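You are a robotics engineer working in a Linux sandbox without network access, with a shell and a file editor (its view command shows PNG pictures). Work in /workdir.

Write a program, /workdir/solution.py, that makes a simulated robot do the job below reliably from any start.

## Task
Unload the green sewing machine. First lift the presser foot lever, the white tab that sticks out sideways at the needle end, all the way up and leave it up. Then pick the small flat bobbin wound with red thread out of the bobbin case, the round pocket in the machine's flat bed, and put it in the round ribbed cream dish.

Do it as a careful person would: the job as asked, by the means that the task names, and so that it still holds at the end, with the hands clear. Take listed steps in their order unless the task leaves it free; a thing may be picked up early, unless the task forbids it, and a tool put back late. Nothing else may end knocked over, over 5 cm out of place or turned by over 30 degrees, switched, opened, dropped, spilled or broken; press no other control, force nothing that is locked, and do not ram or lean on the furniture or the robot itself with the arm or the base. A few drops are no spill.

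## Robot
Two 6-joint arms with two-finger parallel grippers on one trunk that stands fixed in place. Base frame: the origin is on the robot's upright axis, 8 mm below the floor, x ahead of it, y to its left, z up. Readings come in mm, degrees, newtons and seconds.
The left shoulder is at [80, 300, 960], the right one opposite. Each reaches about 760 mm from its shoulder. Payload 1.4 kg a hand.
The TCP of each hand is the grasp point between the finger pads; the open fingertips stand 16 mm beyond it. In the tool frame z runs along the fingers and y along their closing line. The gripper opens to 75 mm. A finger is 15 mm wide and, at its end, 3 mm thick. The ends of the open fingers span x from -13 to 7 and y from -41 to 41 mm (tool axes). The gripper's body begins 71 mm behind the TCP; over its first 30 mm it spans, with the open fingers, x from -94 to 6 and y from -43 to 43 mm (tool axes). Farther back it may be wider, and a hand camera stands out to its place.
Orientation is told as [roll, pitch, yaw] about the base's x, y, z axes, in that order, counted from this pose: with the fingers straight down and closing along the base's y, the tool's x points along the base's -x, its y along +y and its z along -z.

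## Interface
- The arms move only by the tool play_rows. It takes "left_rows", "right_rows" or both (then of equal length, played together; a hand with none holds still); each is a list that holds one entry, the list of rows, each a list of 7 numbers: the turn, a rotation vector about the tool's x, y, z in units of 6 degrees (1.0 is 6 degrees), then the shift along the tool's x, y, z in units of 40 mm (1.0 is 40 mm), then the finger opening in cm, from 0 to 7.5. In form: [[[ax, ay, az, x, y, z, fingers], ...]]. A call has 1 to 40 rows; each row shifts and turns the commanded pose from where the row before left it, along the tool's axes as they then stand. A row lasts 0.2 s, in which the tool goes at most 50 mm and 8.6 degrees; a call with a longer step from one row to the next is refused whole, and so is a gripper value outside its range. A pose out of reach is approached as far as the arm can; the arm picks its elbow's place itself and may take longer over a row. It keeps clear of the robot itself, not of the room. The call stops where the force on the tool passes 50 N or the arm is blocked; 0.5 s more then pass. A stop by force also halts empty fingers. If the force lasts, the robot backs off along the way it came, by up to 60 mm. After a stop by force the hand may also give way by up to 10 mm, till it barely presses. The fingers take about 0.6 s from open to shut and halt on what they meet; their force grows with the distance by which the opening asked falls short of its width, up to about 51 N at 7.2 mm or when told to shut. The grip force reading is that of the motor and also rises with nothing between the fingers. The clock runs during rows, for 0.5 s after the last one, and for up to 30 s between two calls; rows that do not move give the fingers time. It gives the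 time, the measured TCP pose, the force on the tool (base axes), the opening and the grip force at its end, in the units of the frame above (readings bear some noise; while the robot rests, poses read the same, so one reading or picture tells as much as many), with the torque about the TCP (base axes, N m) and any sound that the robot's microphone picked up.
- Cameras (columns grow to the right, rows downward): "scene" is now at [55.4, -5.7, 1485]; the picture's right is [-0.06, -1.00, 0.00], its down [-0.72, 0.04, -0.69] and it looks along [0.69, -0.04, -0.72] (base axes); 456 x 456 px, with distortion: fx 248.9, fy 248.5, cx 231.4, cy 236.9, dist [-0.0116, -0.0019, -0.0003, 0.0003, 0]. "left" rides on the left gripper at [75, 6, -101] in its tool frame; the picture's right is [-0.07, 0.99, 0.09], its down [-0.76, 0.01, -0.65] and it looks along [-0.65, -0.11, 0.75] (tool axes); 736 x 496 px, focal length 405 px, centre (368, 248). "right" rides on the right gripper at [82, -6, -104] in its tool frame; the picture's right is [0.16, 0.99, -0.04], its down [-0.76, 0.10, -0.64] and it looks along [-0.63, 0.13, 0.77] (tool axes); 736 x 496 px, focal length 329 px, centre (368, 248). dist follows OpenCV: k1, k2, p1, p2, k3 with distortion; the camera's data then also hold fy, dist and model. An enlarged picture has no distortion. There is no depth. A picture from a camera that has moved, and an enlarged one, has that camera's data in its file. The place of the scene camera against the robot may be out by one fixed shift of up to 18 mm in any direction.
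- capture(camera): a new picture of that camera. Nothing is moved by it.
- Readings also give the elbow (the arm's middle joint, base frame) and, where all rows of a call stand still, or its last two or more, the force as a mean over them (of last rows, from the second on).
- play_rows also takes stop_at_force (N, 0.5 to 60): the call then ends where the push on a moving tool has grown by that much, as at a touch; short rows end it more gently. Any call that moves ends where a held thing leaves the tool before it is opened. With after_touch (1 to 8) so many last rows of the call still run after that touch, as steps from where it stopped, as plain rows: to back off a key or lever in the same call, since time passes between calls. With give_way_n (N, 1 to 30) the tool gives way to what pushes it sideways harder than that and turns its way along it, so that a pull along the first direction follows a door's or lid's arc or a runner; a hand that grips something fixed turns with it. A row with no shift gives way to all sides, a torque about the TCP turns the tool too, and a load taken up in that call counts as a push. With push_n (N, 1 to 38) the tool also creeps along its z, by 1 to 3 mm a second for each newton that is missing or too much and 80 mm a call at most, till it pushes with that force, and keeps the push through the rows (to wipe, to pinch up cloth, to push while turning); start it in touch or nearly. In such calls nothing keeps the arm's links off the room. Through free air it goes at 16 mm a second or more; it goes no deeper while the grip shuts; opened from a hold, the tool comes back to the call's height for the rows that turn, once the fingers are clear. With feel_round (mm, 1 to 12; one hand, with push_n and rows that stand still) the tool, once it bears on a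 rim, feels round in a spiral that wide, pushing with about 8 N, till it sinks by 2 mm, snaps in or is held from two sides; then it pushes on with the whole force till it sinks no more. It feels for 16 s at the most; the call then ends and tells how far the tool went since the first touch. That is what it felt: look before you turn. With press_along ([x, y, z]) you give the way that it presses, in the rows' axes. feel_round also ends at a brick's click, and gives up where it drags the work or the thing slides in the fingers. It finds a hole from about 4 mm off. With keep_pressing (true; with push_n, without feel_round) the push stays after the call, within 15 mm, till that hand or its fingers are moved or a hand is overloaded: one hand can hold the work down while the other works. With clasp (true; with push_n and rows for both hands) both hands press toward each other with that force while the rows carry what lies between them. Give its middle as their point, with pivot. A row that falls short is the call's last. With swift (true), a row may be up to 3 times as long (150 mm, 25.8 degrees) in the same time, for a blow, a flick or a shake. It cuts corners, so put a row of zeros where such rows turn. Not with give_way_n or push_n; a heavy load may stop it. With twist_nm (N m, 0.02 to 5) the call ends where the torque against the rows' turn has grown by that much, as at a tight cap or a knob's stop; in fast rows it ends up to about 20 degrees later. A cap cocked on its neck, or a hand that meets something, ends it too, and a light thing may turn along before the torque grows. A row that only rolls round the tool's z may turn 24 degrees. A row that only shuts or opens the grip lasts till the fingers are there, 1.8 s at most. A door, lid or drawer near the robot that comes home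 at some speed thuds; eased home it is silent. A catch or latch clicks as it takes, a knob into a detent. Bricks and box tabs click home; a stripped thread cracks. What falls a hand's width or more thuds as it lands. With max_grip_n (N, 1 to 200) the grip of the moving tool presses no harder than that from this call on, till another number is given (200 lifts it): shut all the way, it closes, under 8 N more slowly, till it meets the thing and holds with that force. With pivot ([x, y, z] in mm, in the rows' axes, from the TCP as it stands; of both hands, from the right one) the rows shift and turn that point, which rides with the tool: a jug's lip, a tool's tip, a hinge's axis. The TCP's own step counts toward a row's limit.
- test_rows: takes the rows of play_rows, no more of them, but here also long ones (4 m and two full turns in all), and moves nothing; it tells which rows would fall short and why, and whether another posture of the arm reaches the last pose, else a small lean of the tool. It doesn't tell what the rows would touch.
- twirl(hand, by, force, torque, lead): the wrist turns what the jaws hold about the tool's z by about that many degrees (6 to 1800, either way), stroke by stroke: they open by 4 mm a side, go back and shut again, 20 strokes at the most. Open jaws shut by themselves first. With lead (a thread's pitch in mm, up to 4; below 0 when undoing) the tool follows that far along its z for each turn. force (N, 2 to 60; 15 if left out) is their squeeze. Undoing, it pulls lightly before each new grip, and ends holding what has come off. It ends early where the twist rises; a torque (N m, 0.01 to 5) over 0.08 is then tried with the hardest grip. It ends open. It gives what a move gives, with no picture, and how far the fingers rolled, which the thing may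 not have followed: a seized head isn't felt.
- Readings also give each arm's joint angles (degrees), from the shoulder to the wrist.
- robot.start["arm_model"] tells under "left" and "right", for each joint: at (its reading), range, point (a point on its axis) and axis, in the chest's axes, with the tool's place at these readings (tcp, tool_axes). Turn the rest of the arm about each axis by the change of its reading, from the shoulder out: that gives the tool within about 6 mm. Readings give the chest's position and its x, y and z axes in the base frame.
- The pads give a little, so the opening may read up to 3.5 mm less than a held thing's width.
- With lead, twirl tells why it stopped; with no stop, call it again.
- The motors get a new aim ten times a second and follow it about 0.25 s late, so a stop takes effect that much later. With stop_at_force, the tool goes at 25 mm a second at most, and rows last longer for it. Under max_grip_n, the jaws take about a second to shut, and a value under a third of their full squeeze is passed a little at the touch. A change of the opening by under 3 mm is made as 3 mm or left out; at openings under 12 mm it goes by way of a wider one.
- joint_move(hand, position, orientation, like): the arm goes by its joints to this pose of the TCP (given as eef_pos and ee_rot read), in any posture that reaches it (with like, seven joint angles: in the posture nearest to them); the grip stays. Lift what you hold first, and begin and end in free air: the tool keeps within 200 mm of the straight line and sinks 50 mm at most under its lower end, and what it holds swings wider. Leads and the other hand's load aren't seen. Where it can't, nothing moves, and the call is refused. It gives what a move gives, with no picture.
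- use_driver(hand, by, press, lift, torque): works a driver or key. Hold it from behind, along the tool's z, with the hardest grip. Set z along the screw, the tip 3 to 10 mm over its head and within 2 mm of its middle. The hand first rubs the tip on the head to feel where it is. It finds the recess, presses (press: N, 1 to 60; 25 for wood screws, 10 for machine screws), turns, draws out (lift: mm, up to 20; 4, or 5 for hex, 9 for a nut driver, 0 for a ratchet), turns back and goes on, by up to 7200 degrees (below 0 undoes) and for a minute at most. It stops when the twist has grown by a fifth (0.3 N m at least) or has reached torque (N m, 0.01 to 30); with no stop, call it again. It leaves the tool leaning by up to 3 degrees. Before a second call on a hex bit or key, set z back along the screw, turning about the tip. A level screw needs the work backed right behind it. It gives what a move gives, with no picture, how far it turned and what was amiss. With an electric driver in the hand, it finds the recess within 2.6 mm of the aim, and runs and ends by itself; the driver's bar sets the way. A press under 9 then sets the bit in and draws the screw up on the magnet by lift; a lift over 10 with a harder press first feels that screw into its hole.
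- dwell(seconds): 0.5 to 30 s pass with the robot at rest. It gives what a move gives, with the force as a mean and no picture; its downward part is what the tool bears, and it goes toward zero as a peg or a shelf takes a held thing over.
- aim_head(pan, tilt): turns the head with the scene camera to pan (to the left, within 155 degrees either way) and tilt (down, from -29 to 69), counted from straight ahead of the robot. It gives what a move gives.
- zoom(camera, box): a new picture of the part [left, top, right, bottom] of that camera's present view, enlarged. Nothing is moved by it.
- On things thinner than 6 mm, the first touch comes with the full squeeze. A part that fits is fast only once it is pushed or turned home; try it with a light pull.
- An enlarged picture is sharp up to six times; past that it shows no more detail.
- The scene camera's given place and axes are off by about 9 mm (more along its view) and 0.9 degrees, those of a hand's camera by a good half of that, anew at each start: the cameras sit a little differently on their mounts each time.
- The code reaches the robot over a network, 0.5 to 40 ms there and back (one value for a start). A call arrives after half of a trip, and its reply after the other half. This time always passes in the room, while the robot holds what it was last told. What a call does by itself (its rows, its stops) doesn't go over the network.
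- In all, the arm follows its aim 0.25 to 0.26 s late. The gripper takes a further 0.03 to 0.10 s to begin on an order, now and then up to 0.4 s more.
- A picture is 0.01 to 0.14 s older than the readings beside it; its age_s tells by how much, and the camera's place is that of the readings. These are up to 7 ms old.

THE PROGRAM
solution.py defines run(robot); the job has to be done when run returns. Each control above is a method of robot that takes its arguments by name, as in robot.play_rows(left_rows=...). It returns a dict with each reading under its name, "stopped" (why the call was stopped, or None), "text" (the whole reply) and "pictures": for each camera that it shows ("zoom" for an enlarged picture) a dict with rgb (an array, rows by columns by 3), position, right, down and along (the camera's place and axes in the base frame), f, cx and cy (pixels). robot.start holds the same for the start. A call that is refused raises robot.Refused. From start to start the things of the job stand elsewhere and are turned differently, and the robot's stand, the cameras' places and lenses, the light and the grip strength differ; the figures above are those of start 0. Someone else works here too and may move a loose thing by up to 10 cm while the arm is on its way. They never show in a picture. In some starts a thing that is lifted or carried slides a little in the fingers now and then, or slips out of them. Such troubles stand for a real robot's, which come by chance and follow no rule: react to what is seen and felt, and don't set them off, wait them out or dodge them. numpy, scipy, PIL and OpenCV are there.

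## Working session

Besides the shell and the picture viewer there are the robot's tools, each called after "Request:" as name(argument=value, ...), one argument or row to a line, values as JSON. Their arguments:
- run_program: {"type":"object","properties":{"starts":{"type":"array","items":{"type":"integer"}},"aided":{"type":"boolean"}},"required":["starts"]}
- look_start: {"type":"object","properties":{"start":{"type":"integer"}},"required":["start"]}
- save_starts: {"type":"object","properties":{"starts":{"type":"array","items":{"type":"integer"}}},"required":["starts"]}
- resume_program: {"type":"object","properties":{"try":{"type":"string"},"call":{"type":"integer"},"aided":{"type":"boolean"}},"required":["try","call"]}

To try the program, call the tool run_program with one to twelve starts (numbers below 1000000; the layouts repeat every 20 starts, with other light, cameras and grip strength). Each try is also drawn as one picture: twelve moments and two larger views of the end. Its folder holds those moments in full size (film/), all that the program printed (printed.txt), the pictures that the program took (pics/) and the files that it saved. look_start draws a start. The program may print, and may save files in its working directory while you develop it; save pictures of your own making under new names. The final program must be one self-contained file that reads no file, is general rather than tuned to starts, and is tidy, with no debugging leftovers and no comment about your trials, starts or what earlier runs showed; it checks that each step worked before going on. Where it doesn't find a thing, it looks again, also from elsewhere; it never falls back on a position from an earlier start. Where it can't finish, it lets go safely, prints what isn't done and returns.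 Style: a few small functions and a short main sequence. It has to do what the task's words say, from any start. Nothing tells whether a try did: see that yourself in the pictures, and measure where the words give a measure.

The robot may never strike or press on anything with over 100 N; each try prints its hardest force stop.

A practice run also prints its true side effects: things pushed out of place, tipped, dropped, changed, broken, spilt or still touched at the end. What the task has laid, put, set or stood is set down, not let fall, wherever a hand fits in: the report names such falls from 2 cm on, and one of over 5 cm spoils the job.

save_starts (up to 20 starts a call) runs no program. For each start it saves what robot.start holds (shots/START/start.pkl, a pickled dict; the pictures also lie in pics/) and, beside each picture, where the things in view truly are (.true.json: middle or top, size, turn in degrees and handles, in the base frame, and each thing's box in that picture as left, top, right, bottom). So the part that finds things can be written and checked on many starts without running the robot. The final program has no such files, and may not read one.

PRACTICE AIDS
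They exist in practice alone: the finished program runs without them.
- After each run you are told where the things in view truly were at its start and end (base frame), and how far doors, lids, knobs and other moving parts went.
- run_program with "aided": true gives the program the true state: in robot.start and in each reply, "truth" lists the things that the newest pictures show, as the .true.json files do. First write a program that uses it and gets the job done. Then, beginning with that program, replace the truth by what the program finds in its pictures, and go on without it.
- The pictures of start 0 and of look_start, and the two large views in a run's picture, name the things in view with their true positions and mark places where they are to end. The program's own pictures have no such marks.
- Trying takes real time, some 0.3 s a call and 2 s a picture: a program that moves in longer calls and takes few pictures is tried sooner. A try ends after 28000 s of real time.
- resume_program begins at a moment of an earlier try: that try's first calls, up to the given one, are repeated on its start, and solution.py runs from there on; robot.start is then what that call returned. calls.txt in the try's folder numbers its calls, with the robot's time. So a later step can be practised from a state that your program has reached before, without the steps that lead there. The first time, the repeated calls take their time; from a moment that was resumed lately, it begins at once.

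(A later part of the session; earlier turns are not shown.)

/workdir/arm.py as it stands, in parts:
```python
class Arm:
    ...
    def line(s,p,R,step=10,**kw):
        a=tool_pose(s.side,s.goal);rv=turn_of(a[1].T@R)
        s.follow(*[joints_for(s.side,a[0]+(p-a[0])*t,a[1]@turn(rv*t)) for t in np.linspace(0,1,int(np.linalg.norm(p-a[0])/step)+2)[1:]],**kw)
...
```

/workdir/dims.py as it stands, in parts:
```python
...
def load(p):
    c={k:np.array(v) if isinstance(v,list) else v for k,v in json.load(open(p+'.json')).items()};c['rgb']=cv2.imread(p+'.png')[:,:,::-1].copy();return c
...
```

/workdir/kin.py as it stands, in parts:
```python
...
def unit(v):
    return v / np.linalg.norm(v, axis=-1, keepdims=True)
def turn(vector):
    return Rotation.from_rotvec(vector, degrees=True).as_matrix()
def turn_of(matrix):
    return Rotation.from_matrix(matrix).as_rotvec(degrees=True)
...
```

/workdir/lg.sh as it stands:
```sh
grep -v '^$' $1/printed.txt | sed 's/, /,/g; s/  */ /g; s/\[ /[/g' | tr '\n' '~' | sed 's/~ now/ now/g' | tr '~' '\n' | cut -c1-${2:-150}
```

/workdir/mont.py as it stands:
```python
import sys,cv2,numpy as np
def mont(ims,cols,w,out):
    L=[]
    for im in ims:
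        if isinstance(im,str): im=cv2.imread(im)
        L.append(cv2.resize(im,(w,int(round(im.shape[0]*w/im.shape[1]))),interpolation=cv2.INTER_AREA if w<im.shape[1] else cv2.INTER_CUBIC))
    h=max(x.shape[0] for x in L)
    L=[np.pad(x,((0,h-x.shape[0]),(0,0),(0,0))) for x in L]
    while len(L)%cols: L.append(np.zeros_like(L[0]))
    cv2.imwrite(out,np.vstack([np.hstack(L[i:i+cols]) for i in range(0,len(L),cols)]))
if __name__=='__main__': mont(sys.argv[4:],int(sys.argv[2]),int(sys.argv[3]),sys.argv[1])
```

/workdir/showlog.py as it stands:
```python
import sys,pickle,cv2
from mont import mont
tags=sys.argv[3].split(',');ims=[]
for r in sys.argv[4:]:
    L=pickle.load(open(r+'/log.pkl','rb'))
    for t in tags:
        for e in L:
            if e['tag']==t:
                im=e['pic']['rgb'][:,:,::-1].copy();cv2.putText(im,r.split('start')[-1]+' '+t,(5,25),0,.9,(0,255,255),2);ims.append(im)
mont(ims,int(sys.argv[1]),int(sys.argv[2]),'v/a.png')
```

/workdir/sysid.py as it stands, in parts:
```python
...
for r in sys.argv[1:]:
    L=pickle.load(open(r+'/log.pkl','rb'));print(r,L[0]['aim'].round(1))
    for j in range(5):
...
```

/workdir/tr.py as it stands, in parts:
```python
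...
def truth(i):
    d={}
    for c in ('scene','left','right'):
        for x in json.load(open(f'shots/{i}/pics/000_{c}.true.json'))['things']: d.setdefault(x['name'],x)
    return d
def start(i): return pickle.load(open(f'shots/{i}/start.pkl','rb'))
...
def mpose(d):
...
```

Request:
run_program(
  starts=[25,20],
  aided=true,
)

```text
start 25: the program ran to its end; ended at 39 s after 23 calls; force stops 0; side effects: none; picture: runs/010_start25/film.png
truly, at the start (base frame, mm): presser foot lever middle [713.0, 9.0, 884.0], slid to 13.2 (shut 0.0, open 13.0); wound bobbin middle [720.0, -165.0, 844.0], turned 134.0 degrees; ramekin middle [439.0, -99.0, 806.0], turned -154.0 degrees; book middle [463.0, 488.0, 775.0], turned -48.0 degrees; book middle [462.0, 489.0, 738.0], turned -46.0 degrees; book middle [463.0, 488.0, 710.0], turned -48.0 degrees; book middle [461.0, 490.0, 680.0], turned -46.0 degrees; stiff leather strap middle [502.0, 50.0, 785.0], turned -65.0 degrees; potted money plant middle [673.0, 287.0, 909.0], turned 5.0 degrees; needle bar middle [724.0, -32.0, 897.0], slid to -0.0 (shut 0.0, open 19.0); sewing run key middle [754.0, -105.0, 1004.0], slid to -0.0 (shut 0.0, open 3.0)
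truly, at the end (base frame, mm): presser foot lever middle [713.0, 9.0, 897.0], slid to 0.0 (shut 0.0, open 13.0); wound bobbin middle [720.0, -165.0, 844.0], turned 133.0 degrees; ramekin middle [439.0, -99.0, 806.0], turned -154.0 degrees; needle bar middle [724.0, -31.0, 897.0], slid to -0.0 (shut 0.0, open 19.0); stiff leather strap middle [502.0, 50.0, 785.0], turned -65.0 degrees; sewing run key middle [754.0, -105.0, 1004.0], slid to -0.0 (shut 0.0, open 3.0); sewing machine middle [799.0, -103.0, 920.0], turned -47.0 degrees; potted money plant middle [673.0, 287.0, 909.0], turned 5.0 degrees; book middle [463.0, 488.0, 775.0], turned -48.0 degrees; book middle [462.0, 489.0, 738.0], turned -46.0 degrees; book middle [463.0, 488.0, 710.0], turned -48.0 degrees; book middle [461.0, 490.0, 680.0], turned -46.0 degrees; stitch length dial middle [864.0, -235.0, 909.0], turned to 0.0 degrees (shut 0.0, open 120.0); hand wheel middle [953.0, -236.0, 989.0], turned to -0.0 degrees (shut 0.0, open 360.0); sewing machine plug middle [1087.0, 19.0, 904.0], turned -46.0 degrees
truly, parts that move: presser foot lever slides from 0 (shut) to 13 (open) mm: 13.2 at the start, 0 to 13.2 on the way, 0 at the end; needle bar slides from 0 (shut) to 19 (open) mm: -0 at the start, -0 to -0 on the way, -0 at the end; sewing run key slides from 0 (shut) to 3 (open) mm: -0 at the start, -0 to -0 on the way, -0 at the end; stitch length dial turns from 0 (shut) to 120 (open) degrees: 0 at the start, 0 to 0 on the way, 0 at the end; hand wheel turns from 0 (shut) to 360 (open) degrees: -0 at the start, -0 to -0 on the way, -0 at the end

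start 20: the program ran to its end; ended at 41 s after 28 calls; force stops 0; side effects: none; picture: runs/010_start20/film.png
truly, at the start (base frame, mm): presser foot lever middle [781.0, -22.0, 888.0], slid to 13.2 (shut 0.0, open 13.0); ramekin middle [530.0, -101.0, 811.0], turned 142.0 degrees; empty bobbin middle [549.0, -473.0, 794.0], turned -88.0 degrees; sewing machine switch middle [636.0, -314.0, 806.0], slid to -0.0 (shut 0.0, open 22.0); full bobbin middle [551.0, -523.0, 794.0], turned -88.0 degrees; thread spool middle [630.0, -504.0, 810.0], turned -88.0 degrees; stiff leather strap middle [660.0, 144.0, 789.0], turned -63.0 degrees; stitch length dial middle [733.0, -305.0, 913.0], turned to 0.0 degrees (shut 0.0, open 120.0); thread spool middle [632.0, -549.0, 810.0], turned -88.0 degrees; sewing run key middle [737.0, -135.0, 1008.0], slid to -0.0 (shut 0.0, open 3.0); sewing machine middle [772.0, -164.0, 924.0], turned -88.0 degrees; hand wheel middle [800.0, -365.0, 993.0], turned to -0.0 degrees (shut 0.0, open 360.0)
truly, at the end (base frame, mm): presser foot lever middle [781.0, -22.0, 901.0], slid to 0.0 (shut 0.0, open 13.0); ramekin middle [530.0, -101.0, 811.0], turned 142.0 degrees; needle bar middle [763.0, -60.0, 902.0], slid to -0.0 (shut 0.0, open 19.0); stiff leather strap middle [660.0, 144.0, 789.0], turned -63.0 degrees; sewing run key middle [737.0, -135.0, 1008.0], slid to -0.0 (shut 0.0, open 3.0); sewing machine middle [772.0, -164.0, 924.0], turned -88.0 degrees; empty bobbin middle [549.0, -473.0, 794.0], turned -88.0 degrees; potted money plant middle [917.0, 183.0, 913.0], turned -88.0 degrees; sewing machine switch middle [636.0, -314.0, 806.0], slid to -0.0 (shut 0.0, open 22.0); full bobbin middle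 [551.0, -523.0, 794.0], turned -88.0 degrees; thread spool middle [630.0, -504.0, 810.0], turned -88.0 degrees; stitch length dial middle [733.0, -305.0, 913.0], turned to 0.0 degrees (shut 0.0, open 120.0); thread spool middle [632.0, -549.0, 810.0], turned -88.0 degrees; hand wheel middle [800.0, -365.0, 993.0], turned to -0.0 degrees (shut 0.0, open 360.0)
truly, parts that move: presser foot lever slides from 0 (shut) to 13 (open) mm: 13.2 at the start, -0 to 13.2 on the way, 0 at the end; sewing machine switch slides from 0 (shut) to 22 (open) mm: -0 at the start, -0 to -0 on the way, -0 at the end; stitch length dial turns from 0 (shut) to 120 (open) degrees: 0 at the start, 0 to 0 on the way, 0 at the end; sewing run key slides from 0 (shut) to 3 (open) mm: -0 at the start, -0 to -0 on the way, -0 at the end; hand wheel turns from 0 (shut) to 360 (open) degrees: -0 at the start, -0 to -0 on the way, -0 at the end; needle bar slides from 0 (shut) to 19 (open) mm: -0 at the start, -0 to -0 on the way, -0 at the end
```

```bash
cd /workdir && for s in 25 20; do bash lg.sh runs/010_start$s 220 | sed 's/qerr \[[^]]*\]//' ; done; python showlog.py 4 450 lever_near,lever_in,lever_top,lever_after runs/010_start25 runs/010_start20
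```

```text
lever right -36.0 68
route (np.float64(80.0),30,50)
far r 6.8 [632.6 18. 906.6] err [-0.6 -0.9 0.1]  F [-4.8,-4.5,2.0] w 46.0 
near r 8.1 [664.4 23.4 884.7] err [-0.9 -0. 1.3]  F [-7.1,-5.7,1.6] w 0.0 
in r 9.5 [687.1 27.4 874.6] err [-1.2 0.8 0.6]  F [-8.7,-7.4,1.9] w 0.0 
w18 r 10.9 [684.4 27.7 869.6] err [-3.9 1.1 -4.4]  F [-3.1,-2.0,0.3] w 17.9  now 13.1 g 0.2
w21 r 12.2 [684.2 27.3 869.2] err [-4.1 0.7 -4.8]  F [-4.8,-2.7,-0.4] w 20.9  now 13.1 g 0.1
w24 r 13.8 [683.2 27.4 867.4] err [-5.1 0.8 -6.6]  F [-3.0,-2.0,0.5] w 23.9  now 13.1 g 0.1
w27 r 15.5 [682.5 27.4 866.4] err [-5.8 0.8 -7.6]  F [-0.9,-0.5,-0.6] w 27.0  now 13.1 g 0.0
w30 r 16.8 [682.5 27.2 866.1] err [-5.8 0.6 -7.9]  F [-4.9,-2.0,1.3] w 28.5  now 13.0 g 0.1
w33 r 18.5 [682. 27.3 867.3] err [-6.3 0.7 -6.7]  F [-1.0,0.9,0.0] w 31.5  now 10.2 g 0.0
w36 r 19.5 [681.9 26.8 869.2] err [-6.4 0.2 -4.8]  F [1.1,2.4,0.0] w 35.7  now 6.3 g 0.0
w39 r 20.2 [681.6 27.1 869.9] err [-6.7 0.5 -4.1]  F [-6.3,-3.3,1.2] w 37.6  now 4.4 g 0.1
w42 r 22.0 [681.1 27.7 872.2] err [-7.2 1.1 -1.8]  F [0.0,-0.5,0.3] w 41.8 heard:click now 0.0 g 0.0
w45 r 23.2 [681.2 27.7 872.4] err [-7.1 1.1 -1.6]  F [-4.3,-2.7,0.3] w 42.2  now -0.0 g 0.1
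w48 r 29.2 [680.7 28.2 872.6] err [-7.6 1.6 -1.4]  F [-1.0,-0.2,-0.5] w 42.6  now -0.0 g 0.1
w51 r 34.7 [680.8 27.8 872.7] err [-7.5 1.2 -1.3]  F [0.7,0.3,-0.8] w 42.9  now -0.0 g 0.0
close r 36.1 [680.7 28.1 872.6] err [-7.6 1.5 -1.4]  F [-3.5,-3.2,0.2] w 14.8  now 0.0
far r 38.9 [633. 18. 906.2] err [-0.2 -0.9 -0.3]  F [5.5,4.4,-1.6] w 14.8 
{'name': 'presser foot lever','centre': [713.0,9.0,897.0],'handles': [[698.0,28.0,906.0]],'moves': 'slides','axis': [0.0,0.0,-1.0],'now': 0.0,'shut_open': [0.0,13.0]}
lever left -12.0 74
route (np.float64(104.05511939811899),30,50)
far l 6.7 [713.4 12.6 904.7] err [-1.6 -1.2 0.8]  F [-7.0,3.0,1.6] w 45.8 
near l 8.5 [747.4 6. 885.5] err [-0.7 -2. 1.2]  F [-12.3,3.8,1.5] w 0.0 
 corr l 9.2 [748.3 8.5 884.1] err [0.2 0.5 -0.2]  F [-6.9,2.5,2.0] w 0.0 
in l 11.4 [770. -0.8 879.4] err [-0. -5.3 11.1]  F [-9.5,2.4,2.9] w 0.0 
 corr l 12.1 [770.5 0.5 878.7] err [0.5 -4. 10.4]  F [-9.3,2.7,4.4] w 0.0 
 corr l 12.8 [770.8 0.9 878.7] err [0.8 -3.6 10.4]  F [-6.0,1.6,4.7] w 0.0 
 corr l 13.6 [771.3 1.5 878.1] err [1.3 -3. 9.8]  F [0.3,-2.1,5.2] w 0.0 
 corr l 14.5 [770.8 2.5 877.7] err [0.8 -2. 9.4]  F [-8.0,1.9,5.1] w 0.0 
 corr l 15.2 [770.9 2.4 877.6] err [0.9 -2.1 9.3]  F [-8.4,0.4,6.3] w 0.0 
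w18 l 16.2 [770.9 2.6 877.6] err [0.9 -1.9 9.3]  F [-5.8,1.5,6.2] w 17.8  now 13.2 g 0.1
w21 l 16.9 [770.9 2.6 877.6] err [0.9 -1.9 9.3]  F [-5.9,-0.4,5.2] w 21.0  now 13.2 g 0.0
w24 l 18.1 [770.9 2.7 877.6] err [0.9 -1.8 9.3]  F [-5.5,-0.2,4.2] w 24.1  now 13.2 g 0.0
w27 l 19.4 [771.2 2.8 878.3] err [1.2 -1.7 10. ]  F [-5.8,0.1,5.4] w 26.6  now 13.2 g 0.2
w30 l 20.1 [771.2 3.4 878.1] err [1.2 -1.1 9.8]  F [4.6,-3.5,4.7] w 26.9  now 13.0 g 0.1
w33 l 22.4 [771.6 3.5 879. ] err [1.6 -1. 10.7]  F [2.2,-2.8,5.4] w 29.0  now 10.9 g 0.1
w36 l 23.4 [771.9 3.4 881.9] err [1.9 -1.1 13.6]  F [-1.0,-1.2,6.0] w 34.3  now 4.8 g 0.1
w39 l 24.3 [772. 2.6 884.3] err [2. -1.9 16. ]  F [-3.5,0.1,5.9] w 38.5 heard:click now -0.0 g 0.1
w42 l 25.0 [772.1 3.5 884.1] err [2.1 -1. 15.8]  F [3.9,-2.2,5.2] w 38.8  now -0.0 g 0.1
w45 l 30.5 [772.1 3.7 884.1] err [2.1 -0.8 15.8]  F [5.3,-3.4,5.5] w 38.8  now -0.0 g 0.2
w48 l 36.1 [771.6 3.2 884.3] err [1.6 -1.3 16. ]  F [-3.8,-0.5,7.0] w 39.5  now -0.0 g 0.0
close l 37.0 [771.3 6.1 875.9] err [1.3 1.6 7.6]  F [-7.2,1.1,6.2] w 14.7  now 0.0
far l 40.7 [714.4 15.8 903.2] err [-0.6 2. -0.7]  F [6.8,-2.1,-1.8] w 14.7 
{'name': 'presser foot lever','centre': [781.0,-22.0,901.0],'handles': [[782.0,2.0,910.0]],'moves': 'slides','axis': [0.0,0.0,-1.0],'now': 0.0,'shut_open': [0.0,13.0]}
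```

View /workdir/v/a.png

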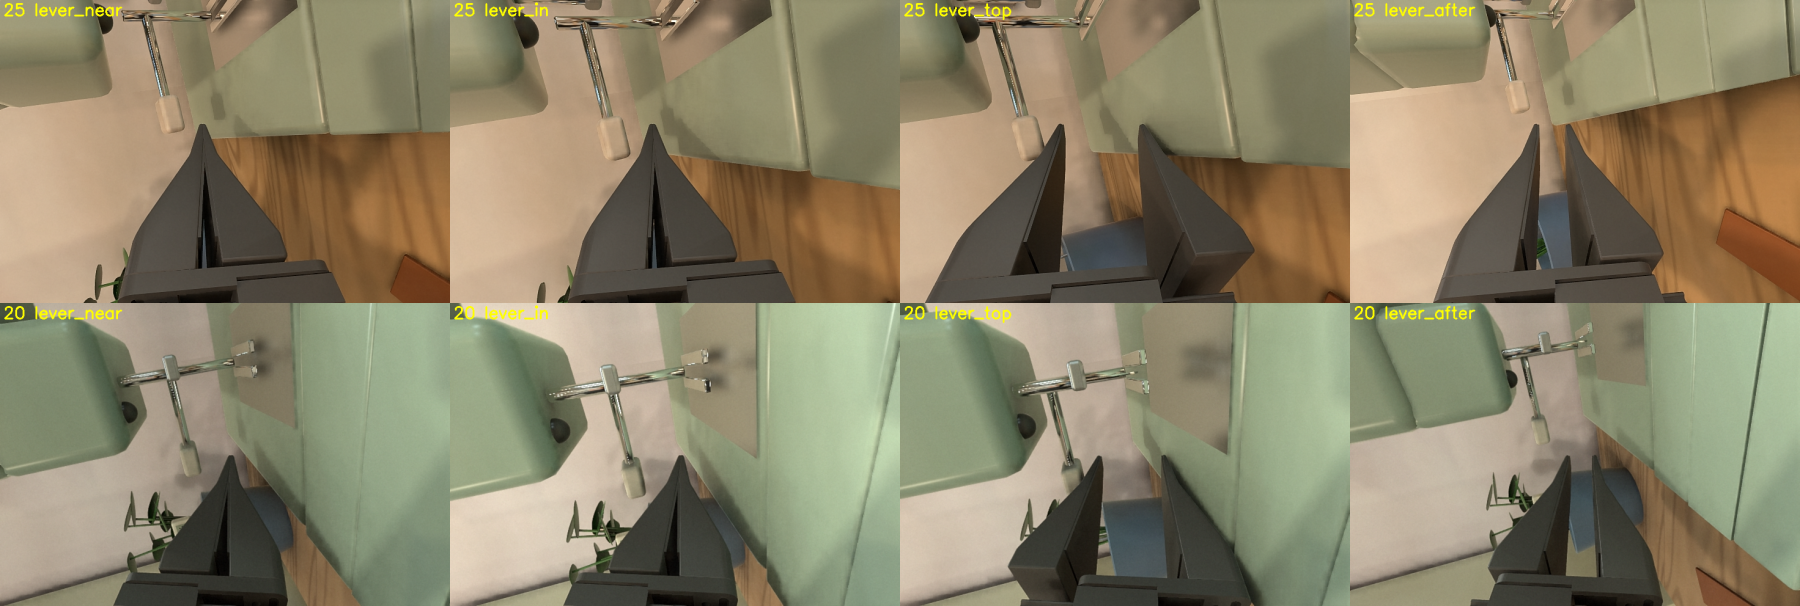

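```bash
cd /workdir && cp exp.py exp_jack.py && python showlog.py 4 480 bob_far,bob_near_z,bob_up_z,dish_far runs/008_start22 runs/008_start23 runs/008_start24 runs/008_start26 runs/008_start28
```

```text
(no output)
```

View /workdir/v/a.png

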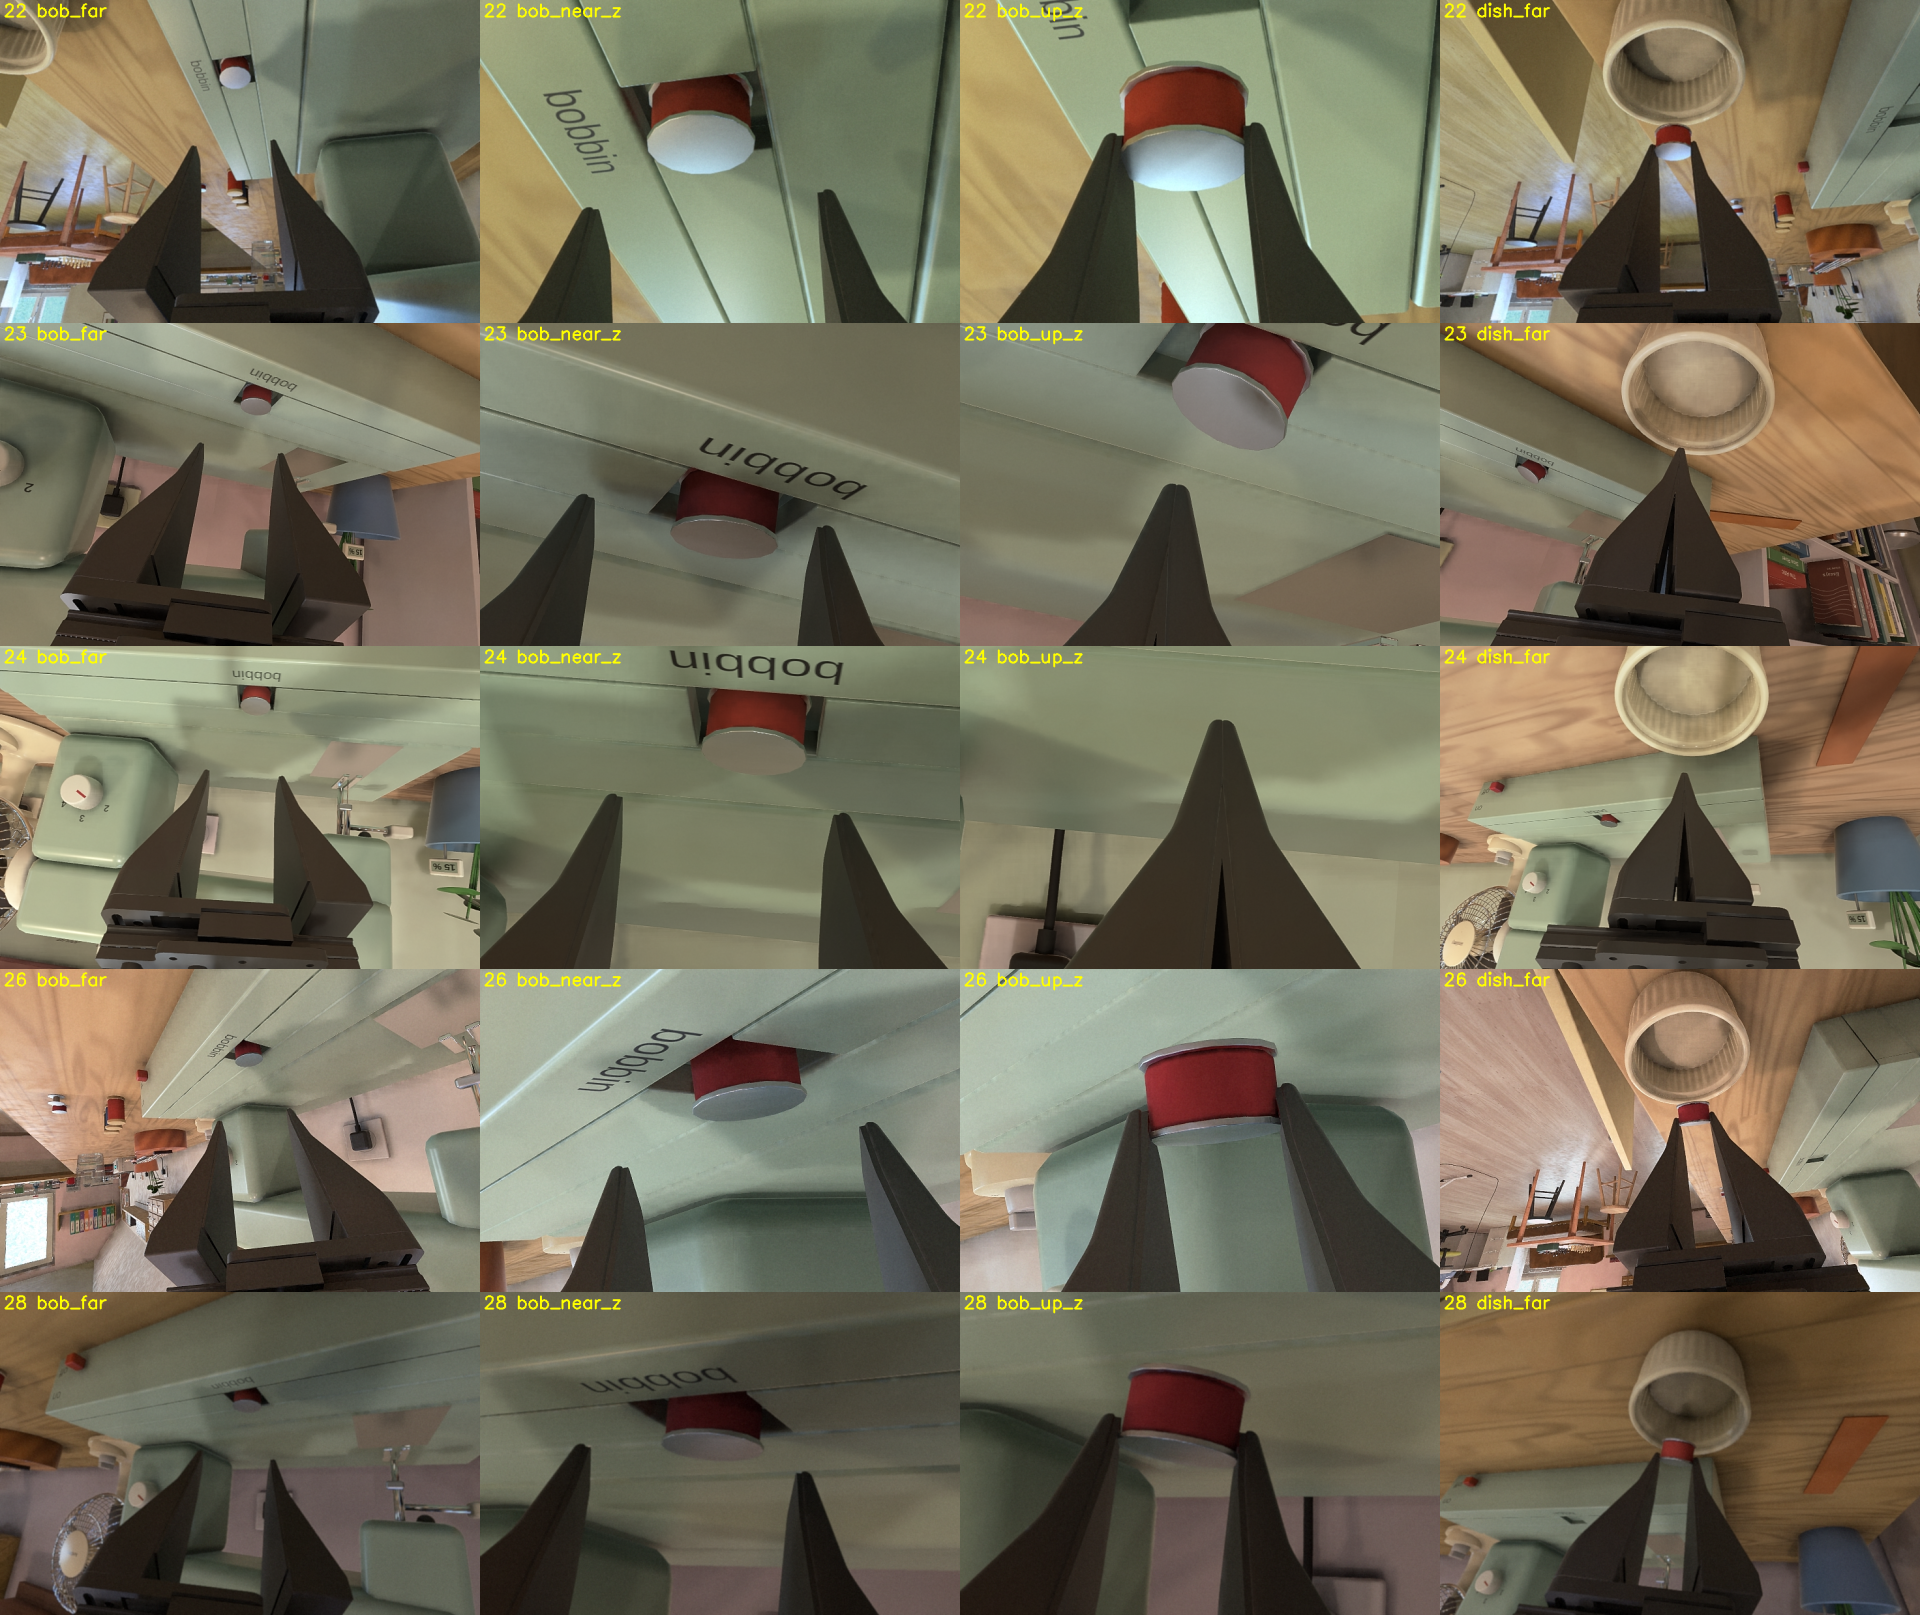

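```bash
cd /workdir && python - <<'E'
from tr import *
from mont import mont
import cv2
ims=[]
for i in range(20):
    im=start(i)['pictures']['scene']['rgb'][:,:,::-1].copy();cv2.putText(im,str(i),(5,25),0,.9,(0,255,255),2);ims.append(im[:380])
mont(ims,5,390,'v/a.png')
E
python tr.py | cut -c1-200 | head -20
```

```text
0 M [ 772. -164.  788.] 2 1 dL [781, 783] dB [764, 628] dR [618, 510] R [-240.0, 71.0, 23.0] [91.0, 89.0, 46.0] sh [-695.0, 489.0] [-716.0, -111.0] ([-101.0, 10.0, 60.0], [21.0, 21.0, 12.0])  13.2
1 M [605. 428. 774.] 83 1 dL [417, 855] dB [524, 819] dR [455, 673] R [-234.0, 72.0, 23.0] [97.0, 94.0, 46.0] sh [-193.0, 525.0] [-789.0, 452.0]  [158.0, 341.0, 125.0] 13.2
2 M [596. 433. 773.] 87 1 dL [405, 846] dB [522, 820] dR [469, 669] R [-248.0, 67.0, 24.0] [86.0, 84.0, 48.0] sh [-161.0, 528.0] [-760.0, 497.0] ([-100.0, 11.0, 60.0], [21.0, 21.0, 12.0]) [161.0, 339.
3 M [ 760. -139.  787.] -2 1 dL [772, 792] dB [736, 625] dR [580, 531] R [-237.0, 85.0, 23.0] [95.0, 93.0, 44.0] sh [-715.0, 414.0] [-694.0, -185.0]   13.2
4 M [ 737. -174.  788.] 41 1 dL [673, 638] dB [798, 599] dR [650, 421] R [-222.0, 152.0, 23.0] [96.0, 93.0, 47.0] sh [-200.0, 802.0] [-594.0, 349.0] ([-100.0, 10.0, 60.0], [21.0, 21.0, 12.0]) [161.0, 
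5 M [ 800. -103.  783.] 44 0 dL [694, 717] dB [808, 675] dR [550, 429] R [-258.0, 253.0, 23.0] [97.0, 94.0, 46.0] sh [-255.0, 803.0] [-671.0, 370.0]  [178.0, 370.0, 126.0] 13.2
6 M [700. 447. 789.] 85 1 dL [509, 913] dB [623, 898] dR [411, 662] R [-243.0, 216.0, 23.0] [90.0, 87.0, 46.0] sh [-202.0, 625.0] [-800.0, 572.0] ([-100.0, 10.0, 60.0], [21.0, 21.0, 12.0]) [156.0, 302
7 M [821. -83. 783.] 46 0 dL [702, 738] dB [819, 701] dR [695, 511] R [-255.0, 120.0, 22.0] [88.0, 86.0, 43.0] sh [-247.0, 816.0] [-682.0, 402.0]  [103.0, 337.0, 126.0] 13.2
8 M [774. -86. 775.] 41 1 dL [667, 710] dB [772, 651] dR [573, 453] R [-242.0, 188.0, 24.0] [84.0, 82.0, 47.0] sh [-286.0, 760.0] [-679.0, 307.0]  [154.0, 363.0, 125.0] 13.2
9 M [810. -78. 788.] 48 0 dL [688, 727] dB [809, 693] dR [462, 404] R [-268.0, 350.0, 22.0] [88.0, 86.0, 44.0] sh [-224.0, 810.0] [-668.0, 407.0] ([-100.0, 11.0, 61.0], [21.0, 21.0, 12.0]) [177.0, 302
10 M [670. 440. 787.] 86 1 dL [477, 888] dB [594, 873] dR [464, 678] R [-246.0, 139.0, 23.0] [85.0, 83.0, 47.0] sh [-182.0, 599.0] [-781.0, 557.0]  [111.0, 316.0, 125.0] 13.2
11 M [763.  -5. 777.] 46 0 dL [622, 731] dB [727, 667] dR [413, 441] R [-261.0, 304.0, 24.0] [93.0, 90.0, 46.0] sh [-272.0, 716.0] [-702.0, 298.0] ([-100.0, 10.0, 61.0], [21.0, 21.0, 12.0]) [95.0, 355
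12 M [841. 314. 781.] 40 0 dL [705, 1019] dB [699, 893] dR [573, 775] R [-219.0, 69.0, 25.0] [93.0, 91.0, 50.0] sh [-609.0, 489.0] [-993.0, 27.0]   13.2
13 M [585. 463. 776.] 89 1 dL [403, 861] dB [517, 839] dR [305, 585] R [-259.0, 230.0, 23.0] [84.0, 82.0, 45.0] sh [-172.0, 522.0] [-772.0, 512.0] ([-100.0, 9.0, 60.0], [21.0, 21.0, 12.0]) [176.0, 392
14 M [783. -15. 774.] 40 0 dL [654, 759] dB [740, 679] dR [595, 529] R [-223.0, 124.0, 25.0] [95.0, 93.0, 50.0] sh [-354.0, 704.0] [-738.0, 243.0] ([-96.0, 7.0, 60.0], [21.0, 21.0, 12.0]) [152.0, 321.
15 M [ 780. -103.  786.] 4 1 dL [765, 813] dB [737, 651] dR [495, 612] R [-249.0, 229.0, 24.0] [91.0, 89.0, 47.0] sh [-690.0, 452.0] [-732.0, -146.0]   13.2
16 M [559. 447. 770.] 90 1 dL [373, 835] dB [491, 811] dR [362, 606] R [-250.0, 152.0, 25.0] [93.0, 90.0, 49.0] sh [-147.0, 499.0] [-747.0, 499.0] ([-100.0, 11.0, 60.0], [21.0, 21.0, 12.0]) [156.0, 29
17 M [815. -41. 781.] 51 0 dL [674, 739] dB [799, 710] dR [587, 491] R [-231.0, 215.0, 25.0] [86.0, 83.0, 49.0] sh [-205.0, 802.0] [-674.0, 428.0]  [170.0, 318.0, 126.0] 13.2
18 M [729.  46. 774.] 50 1 dL [570, 723] dB [679, 658] dR [399, 431] R [-265.0, 278.0, 24.0] [86.0, 84.0, 48.0] sh [-235.0, 676.0] [-695.0, 290.0] ([-101.0, 11.0, 61.0], [21.0, 21.0, 12.0]) [136.0, 33
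19 M [ 783. -111.  784.] 6 1 dL [762, 805] dB [746, 650] dR [542, 551] R [-252.0, 146.0, 23.0] [86.0, 83.0, 46.0] sh [-676.0, 484.0] [-739.0, -112.0] ([-101.0, 10.0, 60.0], [21.0, 21.0, 12.0])  13.2
```

View /workdir/v/a.png

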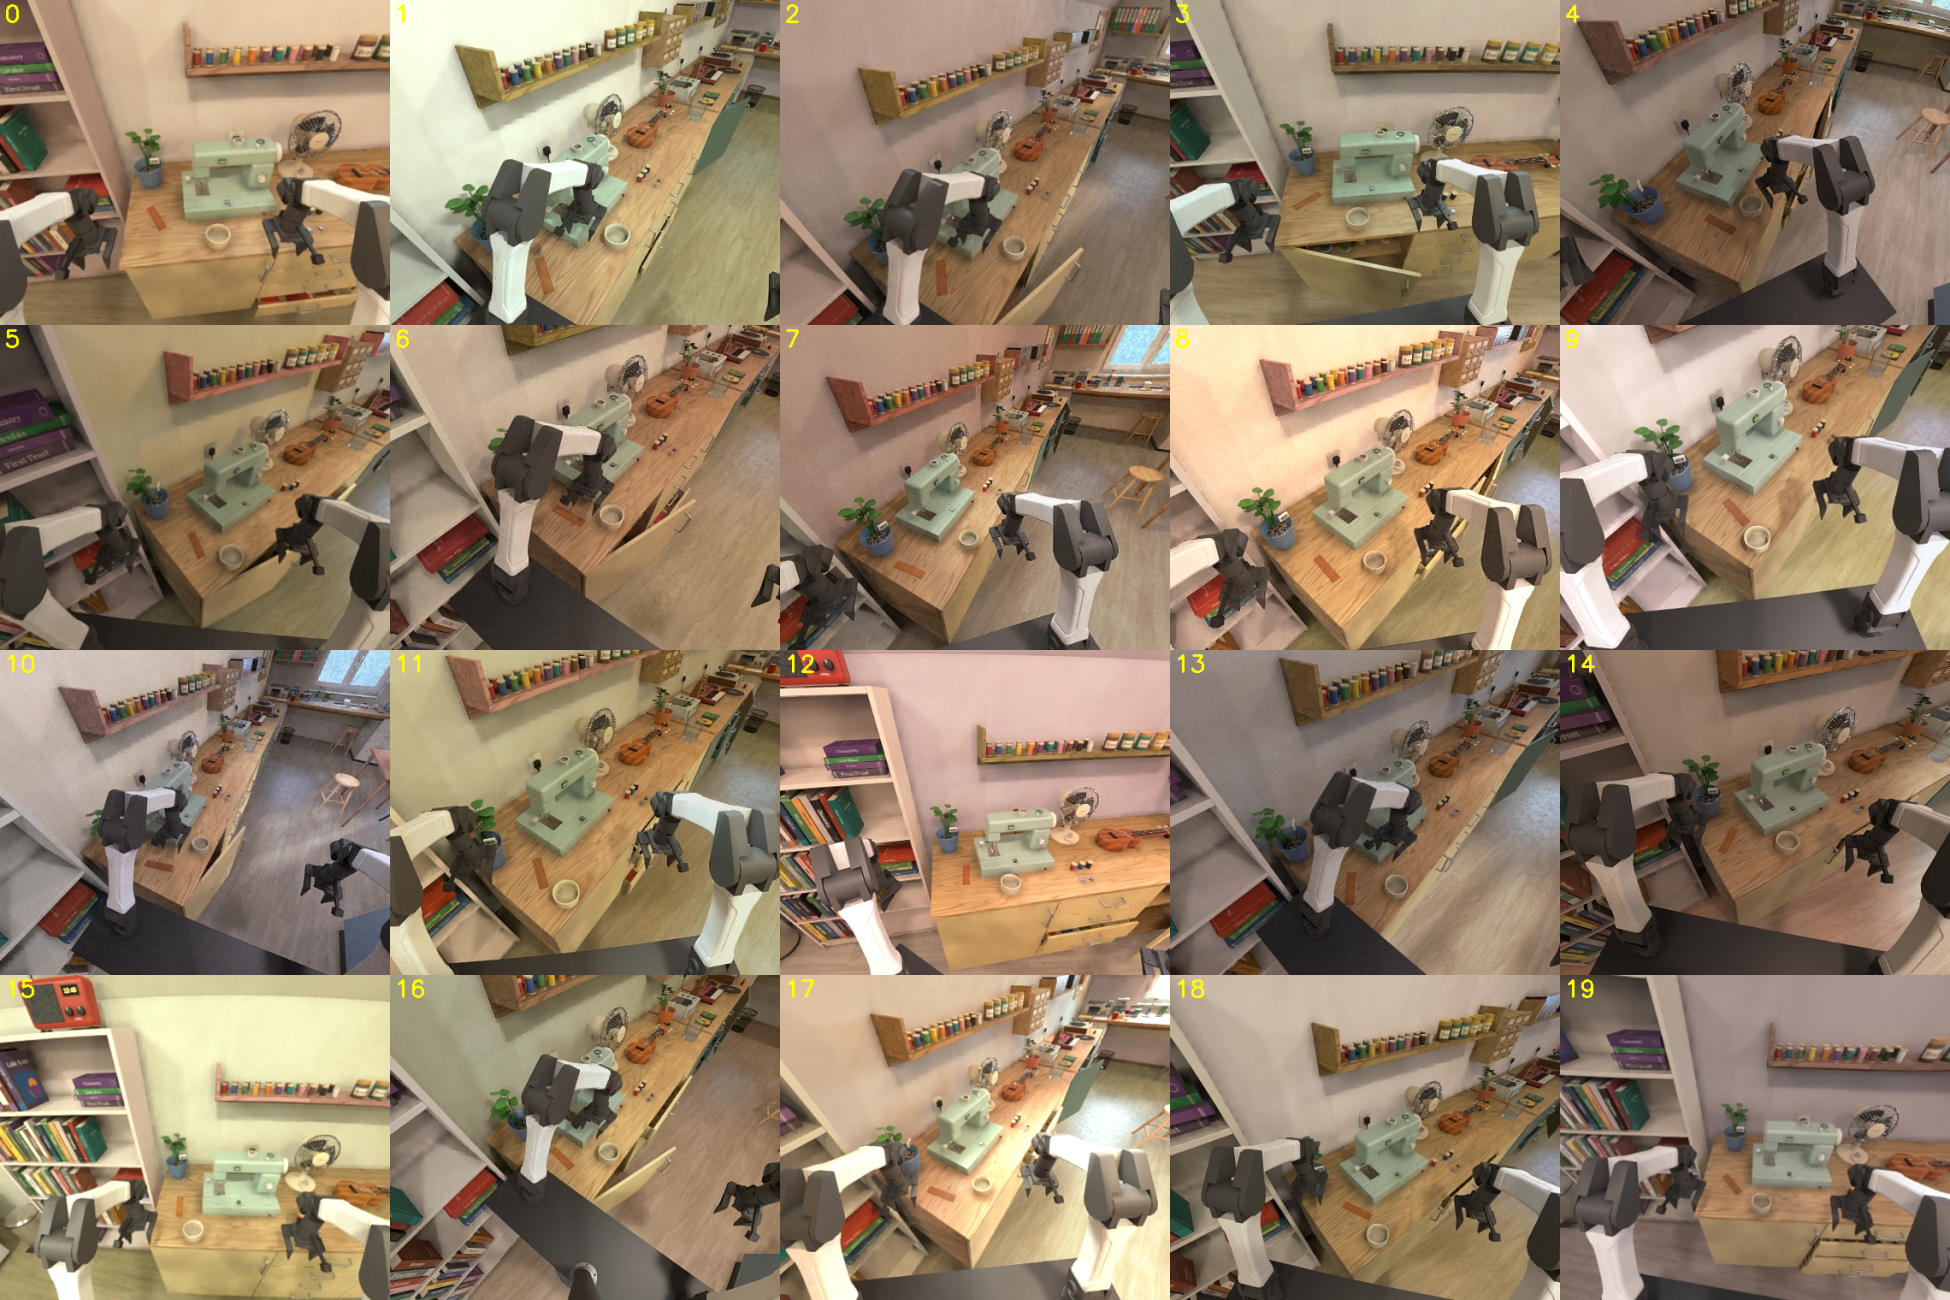

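```bash
cd /workdir && cat > see.py <<'E'

GREEN, RED, CREAM, DARK = (np.array(t, np.float32) for t in ([-8, 8, 0], [2, -2, 0], [-2, 0, 4], [1, -3, 0]))
BODY = [((-135, -190, 0), (-50, 190, 60), 0.5), ((-65, -190, 0), (135, 190, 60), 6),
        ((-30, -190, 190), (70, 140, 250), 12), ((-35, -190, 55), (75, -90, 200), 12),
        ((-25, 75, 135), (65, 140, 200), 10)]
INLAYS = [((-50, 75), (40, 135)), ((-113, -3), (-87, 23))]


class View:
    def __init__(self, picture, shift=0):
        self.eye = np.array(picture["position"]) + shift
        self.axes = np.array([picture[name] for name in ("right", "down", "along")])
        self.f, self.centre = picture["f"], np.array([picture["cx"], picture["cy"]]) - 0.5
        self.colours = np.log(cv2.GaussianBlur(picture["rgb"].astype(np.float32), (0, 0), 0.8) + 10)

    def pixel(self, points):
        seen = (points - self.eye) @ self.axes.T
        return seen[..., :2] / np.maximum(seen[..., 2:], 1) * self.f + self.centre

    def ground(self, pixel, height):
        ray = np.r_[pixel - self.centre, self.f] @ self.axes
        return self.eye + ray * (height - self.eye[2]) / ray[2]

    def edge(self, strokes):
        ends = self.pixel(strokes)
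        return ends[..., 0, :], unit(ends[..., 1, :] - ends[..., 0, :])[..., ::-1] * [1, -1]

    def contrast(self, pixels, normals, tint, blur=0):
        colours = cv2.blur(self.colours, (blur, blur)) if blur else self.colours
        inside, outside = (cv2.remap(colours, (pixels + side * normals).astype(np.float32), None, cv2.INTER_LINEAR,
                                     borderValue=(np.nan,) * 3) for side in (-1, 1))
        return 4 * np.linalg.norm(inside - outside, axis=-1) if tint is None else (inside - outside) @ tint


class Pose:
    def __init__(self, place, axes=np.eye(3)):
        self.place, self.axes = np.array(place, float), axes

    def at(self, points):
        return np.asarray(points, float) @ self.axes.T + self.place

    def own(self, points):
        return (points - self.place) @ self.axes


def strokes(corners, spacing):
    found = []
    for a, b in itertools.pairwise(np.array(corners, float)):
        count = int(np.linalg.norm(b - a) / spacing) + 1
        points = a + (b - a) * np.c_[np.arange(count) + 0.5] / count
        found.append(np.stack([points, points + unit(b - a)], 1))
    return np.concatenate(found)


@functools.cache
def box_edges(low, high, radius, spacing):
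    edges, sides = [], []
    for a, b in itertools.permutations(np.array(list(itertools.product((-1, 1), repeat=3))), 2):
        if (a != b).sum() == 1:
            edges.append(strokes([np.where(s > 0, high, low) - s * radius for s in (a, b)], spacing))
            sides += [a + b] * len(edges[-1])
    return np.concatenate(edges), np.array(sides)


def box_outline(eye, low, high, radius, spacing):
    edges, sides = box_edges(low, high, radius, spacing)
    outward = unit(np.cross(edges[:, 1] - edges[:, 0], edges[:, 0] - eye))
    return (edges + radius * outward[:, None])[(outward * sides >= 0).all(1)]


def first_hit(eye, points):
    hits = []
    for low, high, radius in BODY:
        planes = np.array([low, high]) + np.c_[[1, -1]] * (0.43 * radius + 0.3)
        times = (planes[:, None] - eye) / (points - eye)
        enter, leave = times.min(0).max(1), times.max(0).min(1)
        hits.append(np.where((enter < leave) & (leave > 0), enter, np.inf))
    return np.min(hits, 0)


def machine_outline(eye):
    spacing = 4 if np.linalg.norm(eye) < 500 else 10
    rim = np.concatenate([box_outline(eye, *box, spacing) for box in BODY])
    inlays = np.concatenate([strokes([(a, b, 60), (c, b, 60), (c, d, 60), (a, d, 60), (a, b, 60)], spacing)
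                             for (a, b), (c, d) in INLAYS])
    return np.concatenate([rim[first_hit(eye, rim[:, 0]) == np.inf], inlays[first_hit(eye, inlays[:, 0]) > 1]])


def search(view, outline, tint, pose, shifts, span):
    pixels, normals = view.edge(pose.at(outline(pose.own(view.eye))) + shifts[:, None, None])
    scores = np.nansum(np.tanh(view.contrast(pixels, normals * span, tint)), 1) / pixels.shape[1]
    return scores.max(), Pose(pose.place + shifts[scores.argmax()], pose.axes)


def fit(view, outline, tint, guess, slack, spans):
    def posed(change):
        return Pose(guess.place + change[:3], turn(change[3:]) @ guess.axes)

    change = np.zeros(6)
    for span in spans:
        shape = outline(posed(change).own(view.eye))
        pixels, normals = view.edge(posed(change).at(shape))
        steps = np.arange(-span, span + 0.1, 0.5)
        found = view.contrast(pixels[:, None] + normals[:, None] * steps[:, None], normals[:, None] * 1.5, tint)
        shown = np.isfinite(found[:, len(steps) // 2])
        found = np.nan_to_num(found) * (1 - 0.5 * (steps / span) ** 4)
        edge = pixels + normals * steps[found.argmax(1), None]
        weight = np.tanh(1.5 * found.max(1).clip(0)) ** 2 * shown

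        def misses(change):
            return ((view.pixel(posed(change).at(shape[:, 0])) - edge) * normals).sum(1)

        for _ in range(4):
            miss = misses(change)
            slopes = np.array([misses(change + step) - miss for step in np.eye(6) * 0.01]) / 0.01
            trusted = slopes * weight / (1 + (miss / (span / 4)) ** 2) ** 2 / (span / 4) ** 2 / 10
            prior = 1 / np.square(slack)
            change = change - np.linalg.solve(trusted @ slopes.T + np.diag(prior), trusted @ miss + prior * change)
    agree = (np.abs(misses(change)) < span / 2) & (weight > 0.15)
    return agree.sum() / max(shown.sum(), 20), posed(change)


def grid(x, y, z, step):
    return np.array(list(itertools.product(*(np.arange(-n, n + 1, step) for n in (x, y, z)))), float)
E
cat > dev.py <<'E'
import functools,pickle,glob,sys,time
exec(open('kin.py').read());exec(open('see.py').read())
from tr import truth,start,mpose
from mont import mont
np.set_printoptions(suppress=True,precision=1,linewidth=200)
def logs(pat):
    for r in sorted(glob.glob(pat)):
        try: yield r.split('start')[-1],{e['tag']:e for e in pickle.load(open(r+'/log.pkl','rb'))}
        except FileNotFoundError: pass
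def draw(pic,view,items,text='',k=1):
    im=cv2.resize(pic['rgb'][:,:,::-1],None,fx=k,fy=k,interpolation=cv2.INTER_CUBIC)
    for outline,pose,col in items:
        px,n=view.edge(pose.at(outline(pose.own(view.eye))))
        for p,m in zip((px+.5)*k-.5,n):
            if np.abs(p).max()<5000: cv2.line(im,tuple((p*16).astype(int).tolist()),tuple(((p+m*3)*16).astype(int).tolist()),col,1,cv2.LINE_AA,4)
    cv2.putText(im,text,(5,25),0,.8,(0,255,255),2);return im
def undist(p):
    if 'dist' not in p: return p
    K=np.array([[p['f'],0,p['cx']-.5],[0,p.get('fy',p['f']),p['cy']-.5],[0,0,1]]);N=K.copy();N[1,1]=p['f']
    return dict(p,rgb=cv2.undistort(p['rgb'],K,np.array(p['dist']),None,N))
E
cat > t1.py <<'E'
exec(open('dev.py').read())
ims=[]
for i in range(20):
    p=undist(start(i)['pictures']['scene']);v=View(p);o,a,_=mpose(truth(i));t=time.time()
    c=[search(v,machine_outline,GREEN,Pose([x,y,780],turn([0,0,yaw])),grid(120,120,0,20),v.f/60) for x in (550,810) for y in (-390,-130,130,390) for yaw in range(-100,121,10)]
    c.sort(key=lambda x:-x[0])
    s,P=max((fit(v,machine_outline,GREEN,g,[50,50,20,1,1,10],(8,5,3,3)) for _,g in c[:3]),key=lambda x:x[0])
    print(i,round(c[0][0],2),round(s,2),P.place-o,turn_of(P.axes@turn([0,0,-a])),round(time.time()-t,1))
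    u=v.pixel(P.at([0,0,100])).astype(int).clip(80,370)*3
    ims.append(draw(p,v,[(machine_outline,P,(255,0,255))],'',3)[u[1]-240:u[1]+240,u[0]-240:u[0]+240])
mont(ims[:12],4,440,'v/a.png')
E
python --version; python t1.py
```

```text
Python 3.13.15
0 0.74 0.95 [-13.1  -2.6   1.2] [-0.1  0.1  1. ] 1.5
1 0.54 0.67 [ 1.2 -8.4 -0.8] [0.1 0.1 0.8] 1.5
2 0.52 0.68 [  3.2 -25.9   5.2] [ 0.   0.1 -0.6] 1.4
3 0.77 0.94 [-7.3 12.7  7.8] [0.4 0.1 0.1] 1.5
4 0.77 0.9 [-16.4   5.4 -25.8] [ 0.2  0.1 -0.8] 1.5
5 0.75 0.91 [-0.2  6.4 -6. ] [-0.   0.1  0.2] 1.5
6 0.57 0.69 [-18.1  -3.6  -2. ] [ 0.   0.2 -0.5] 1.5
7 0.83 0.98 [ -5.1  -2.7 -15.1] [0.2 0.2 0. ] 1.5
8 0.83 0.93 [ -2.9  -5.3 -10.6] [-0.   0.1 -0. ] 1.5
9 0.8 0.92 [-10.1  -5.3  -3.9] [ 0.   0.2 -0.1] 1.5
10 0.55 0.72 [-21.7   5.5  -9.7] [0.2 0.2 1.6] 1.5
11 0.75 0.92 [ -4.6   0.8 -15.4] [0.1 0.1 0.9] 1.5
12 0.82 0.95 [14.  -7.7  6.8] [-0.1 -0.2 -0.5] 1.4
13 0.46 0.56 [-9.6 -4.9 -8.7] [-0.   0.2  1.4] 1.6
14 0.79 0.91 [ 7.   6.7 -2.8] [0.2 0.1 1.4] 1.5
15 0.67 0.89 [ -2.3  -6.6 -16.6] [-0.1  0.1 -0.2] 1.5
16 0.4 0.4 [-8.2 -7.1 -0.2] [0.  0.1 0.8] 1.4
17 0.75 0.94 [ -0.9  13.1 -19.4] [-0.   0.   1.1] 1.5
18 0.79 0.92 [ 1.1  8.5 -6.4] [ 0.3  0.1 -0.2] 1.5
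19 0.71 0.88 [10.4 24.5 -8.7] [ 0.3 -0.1 -0.1] 1.5
```

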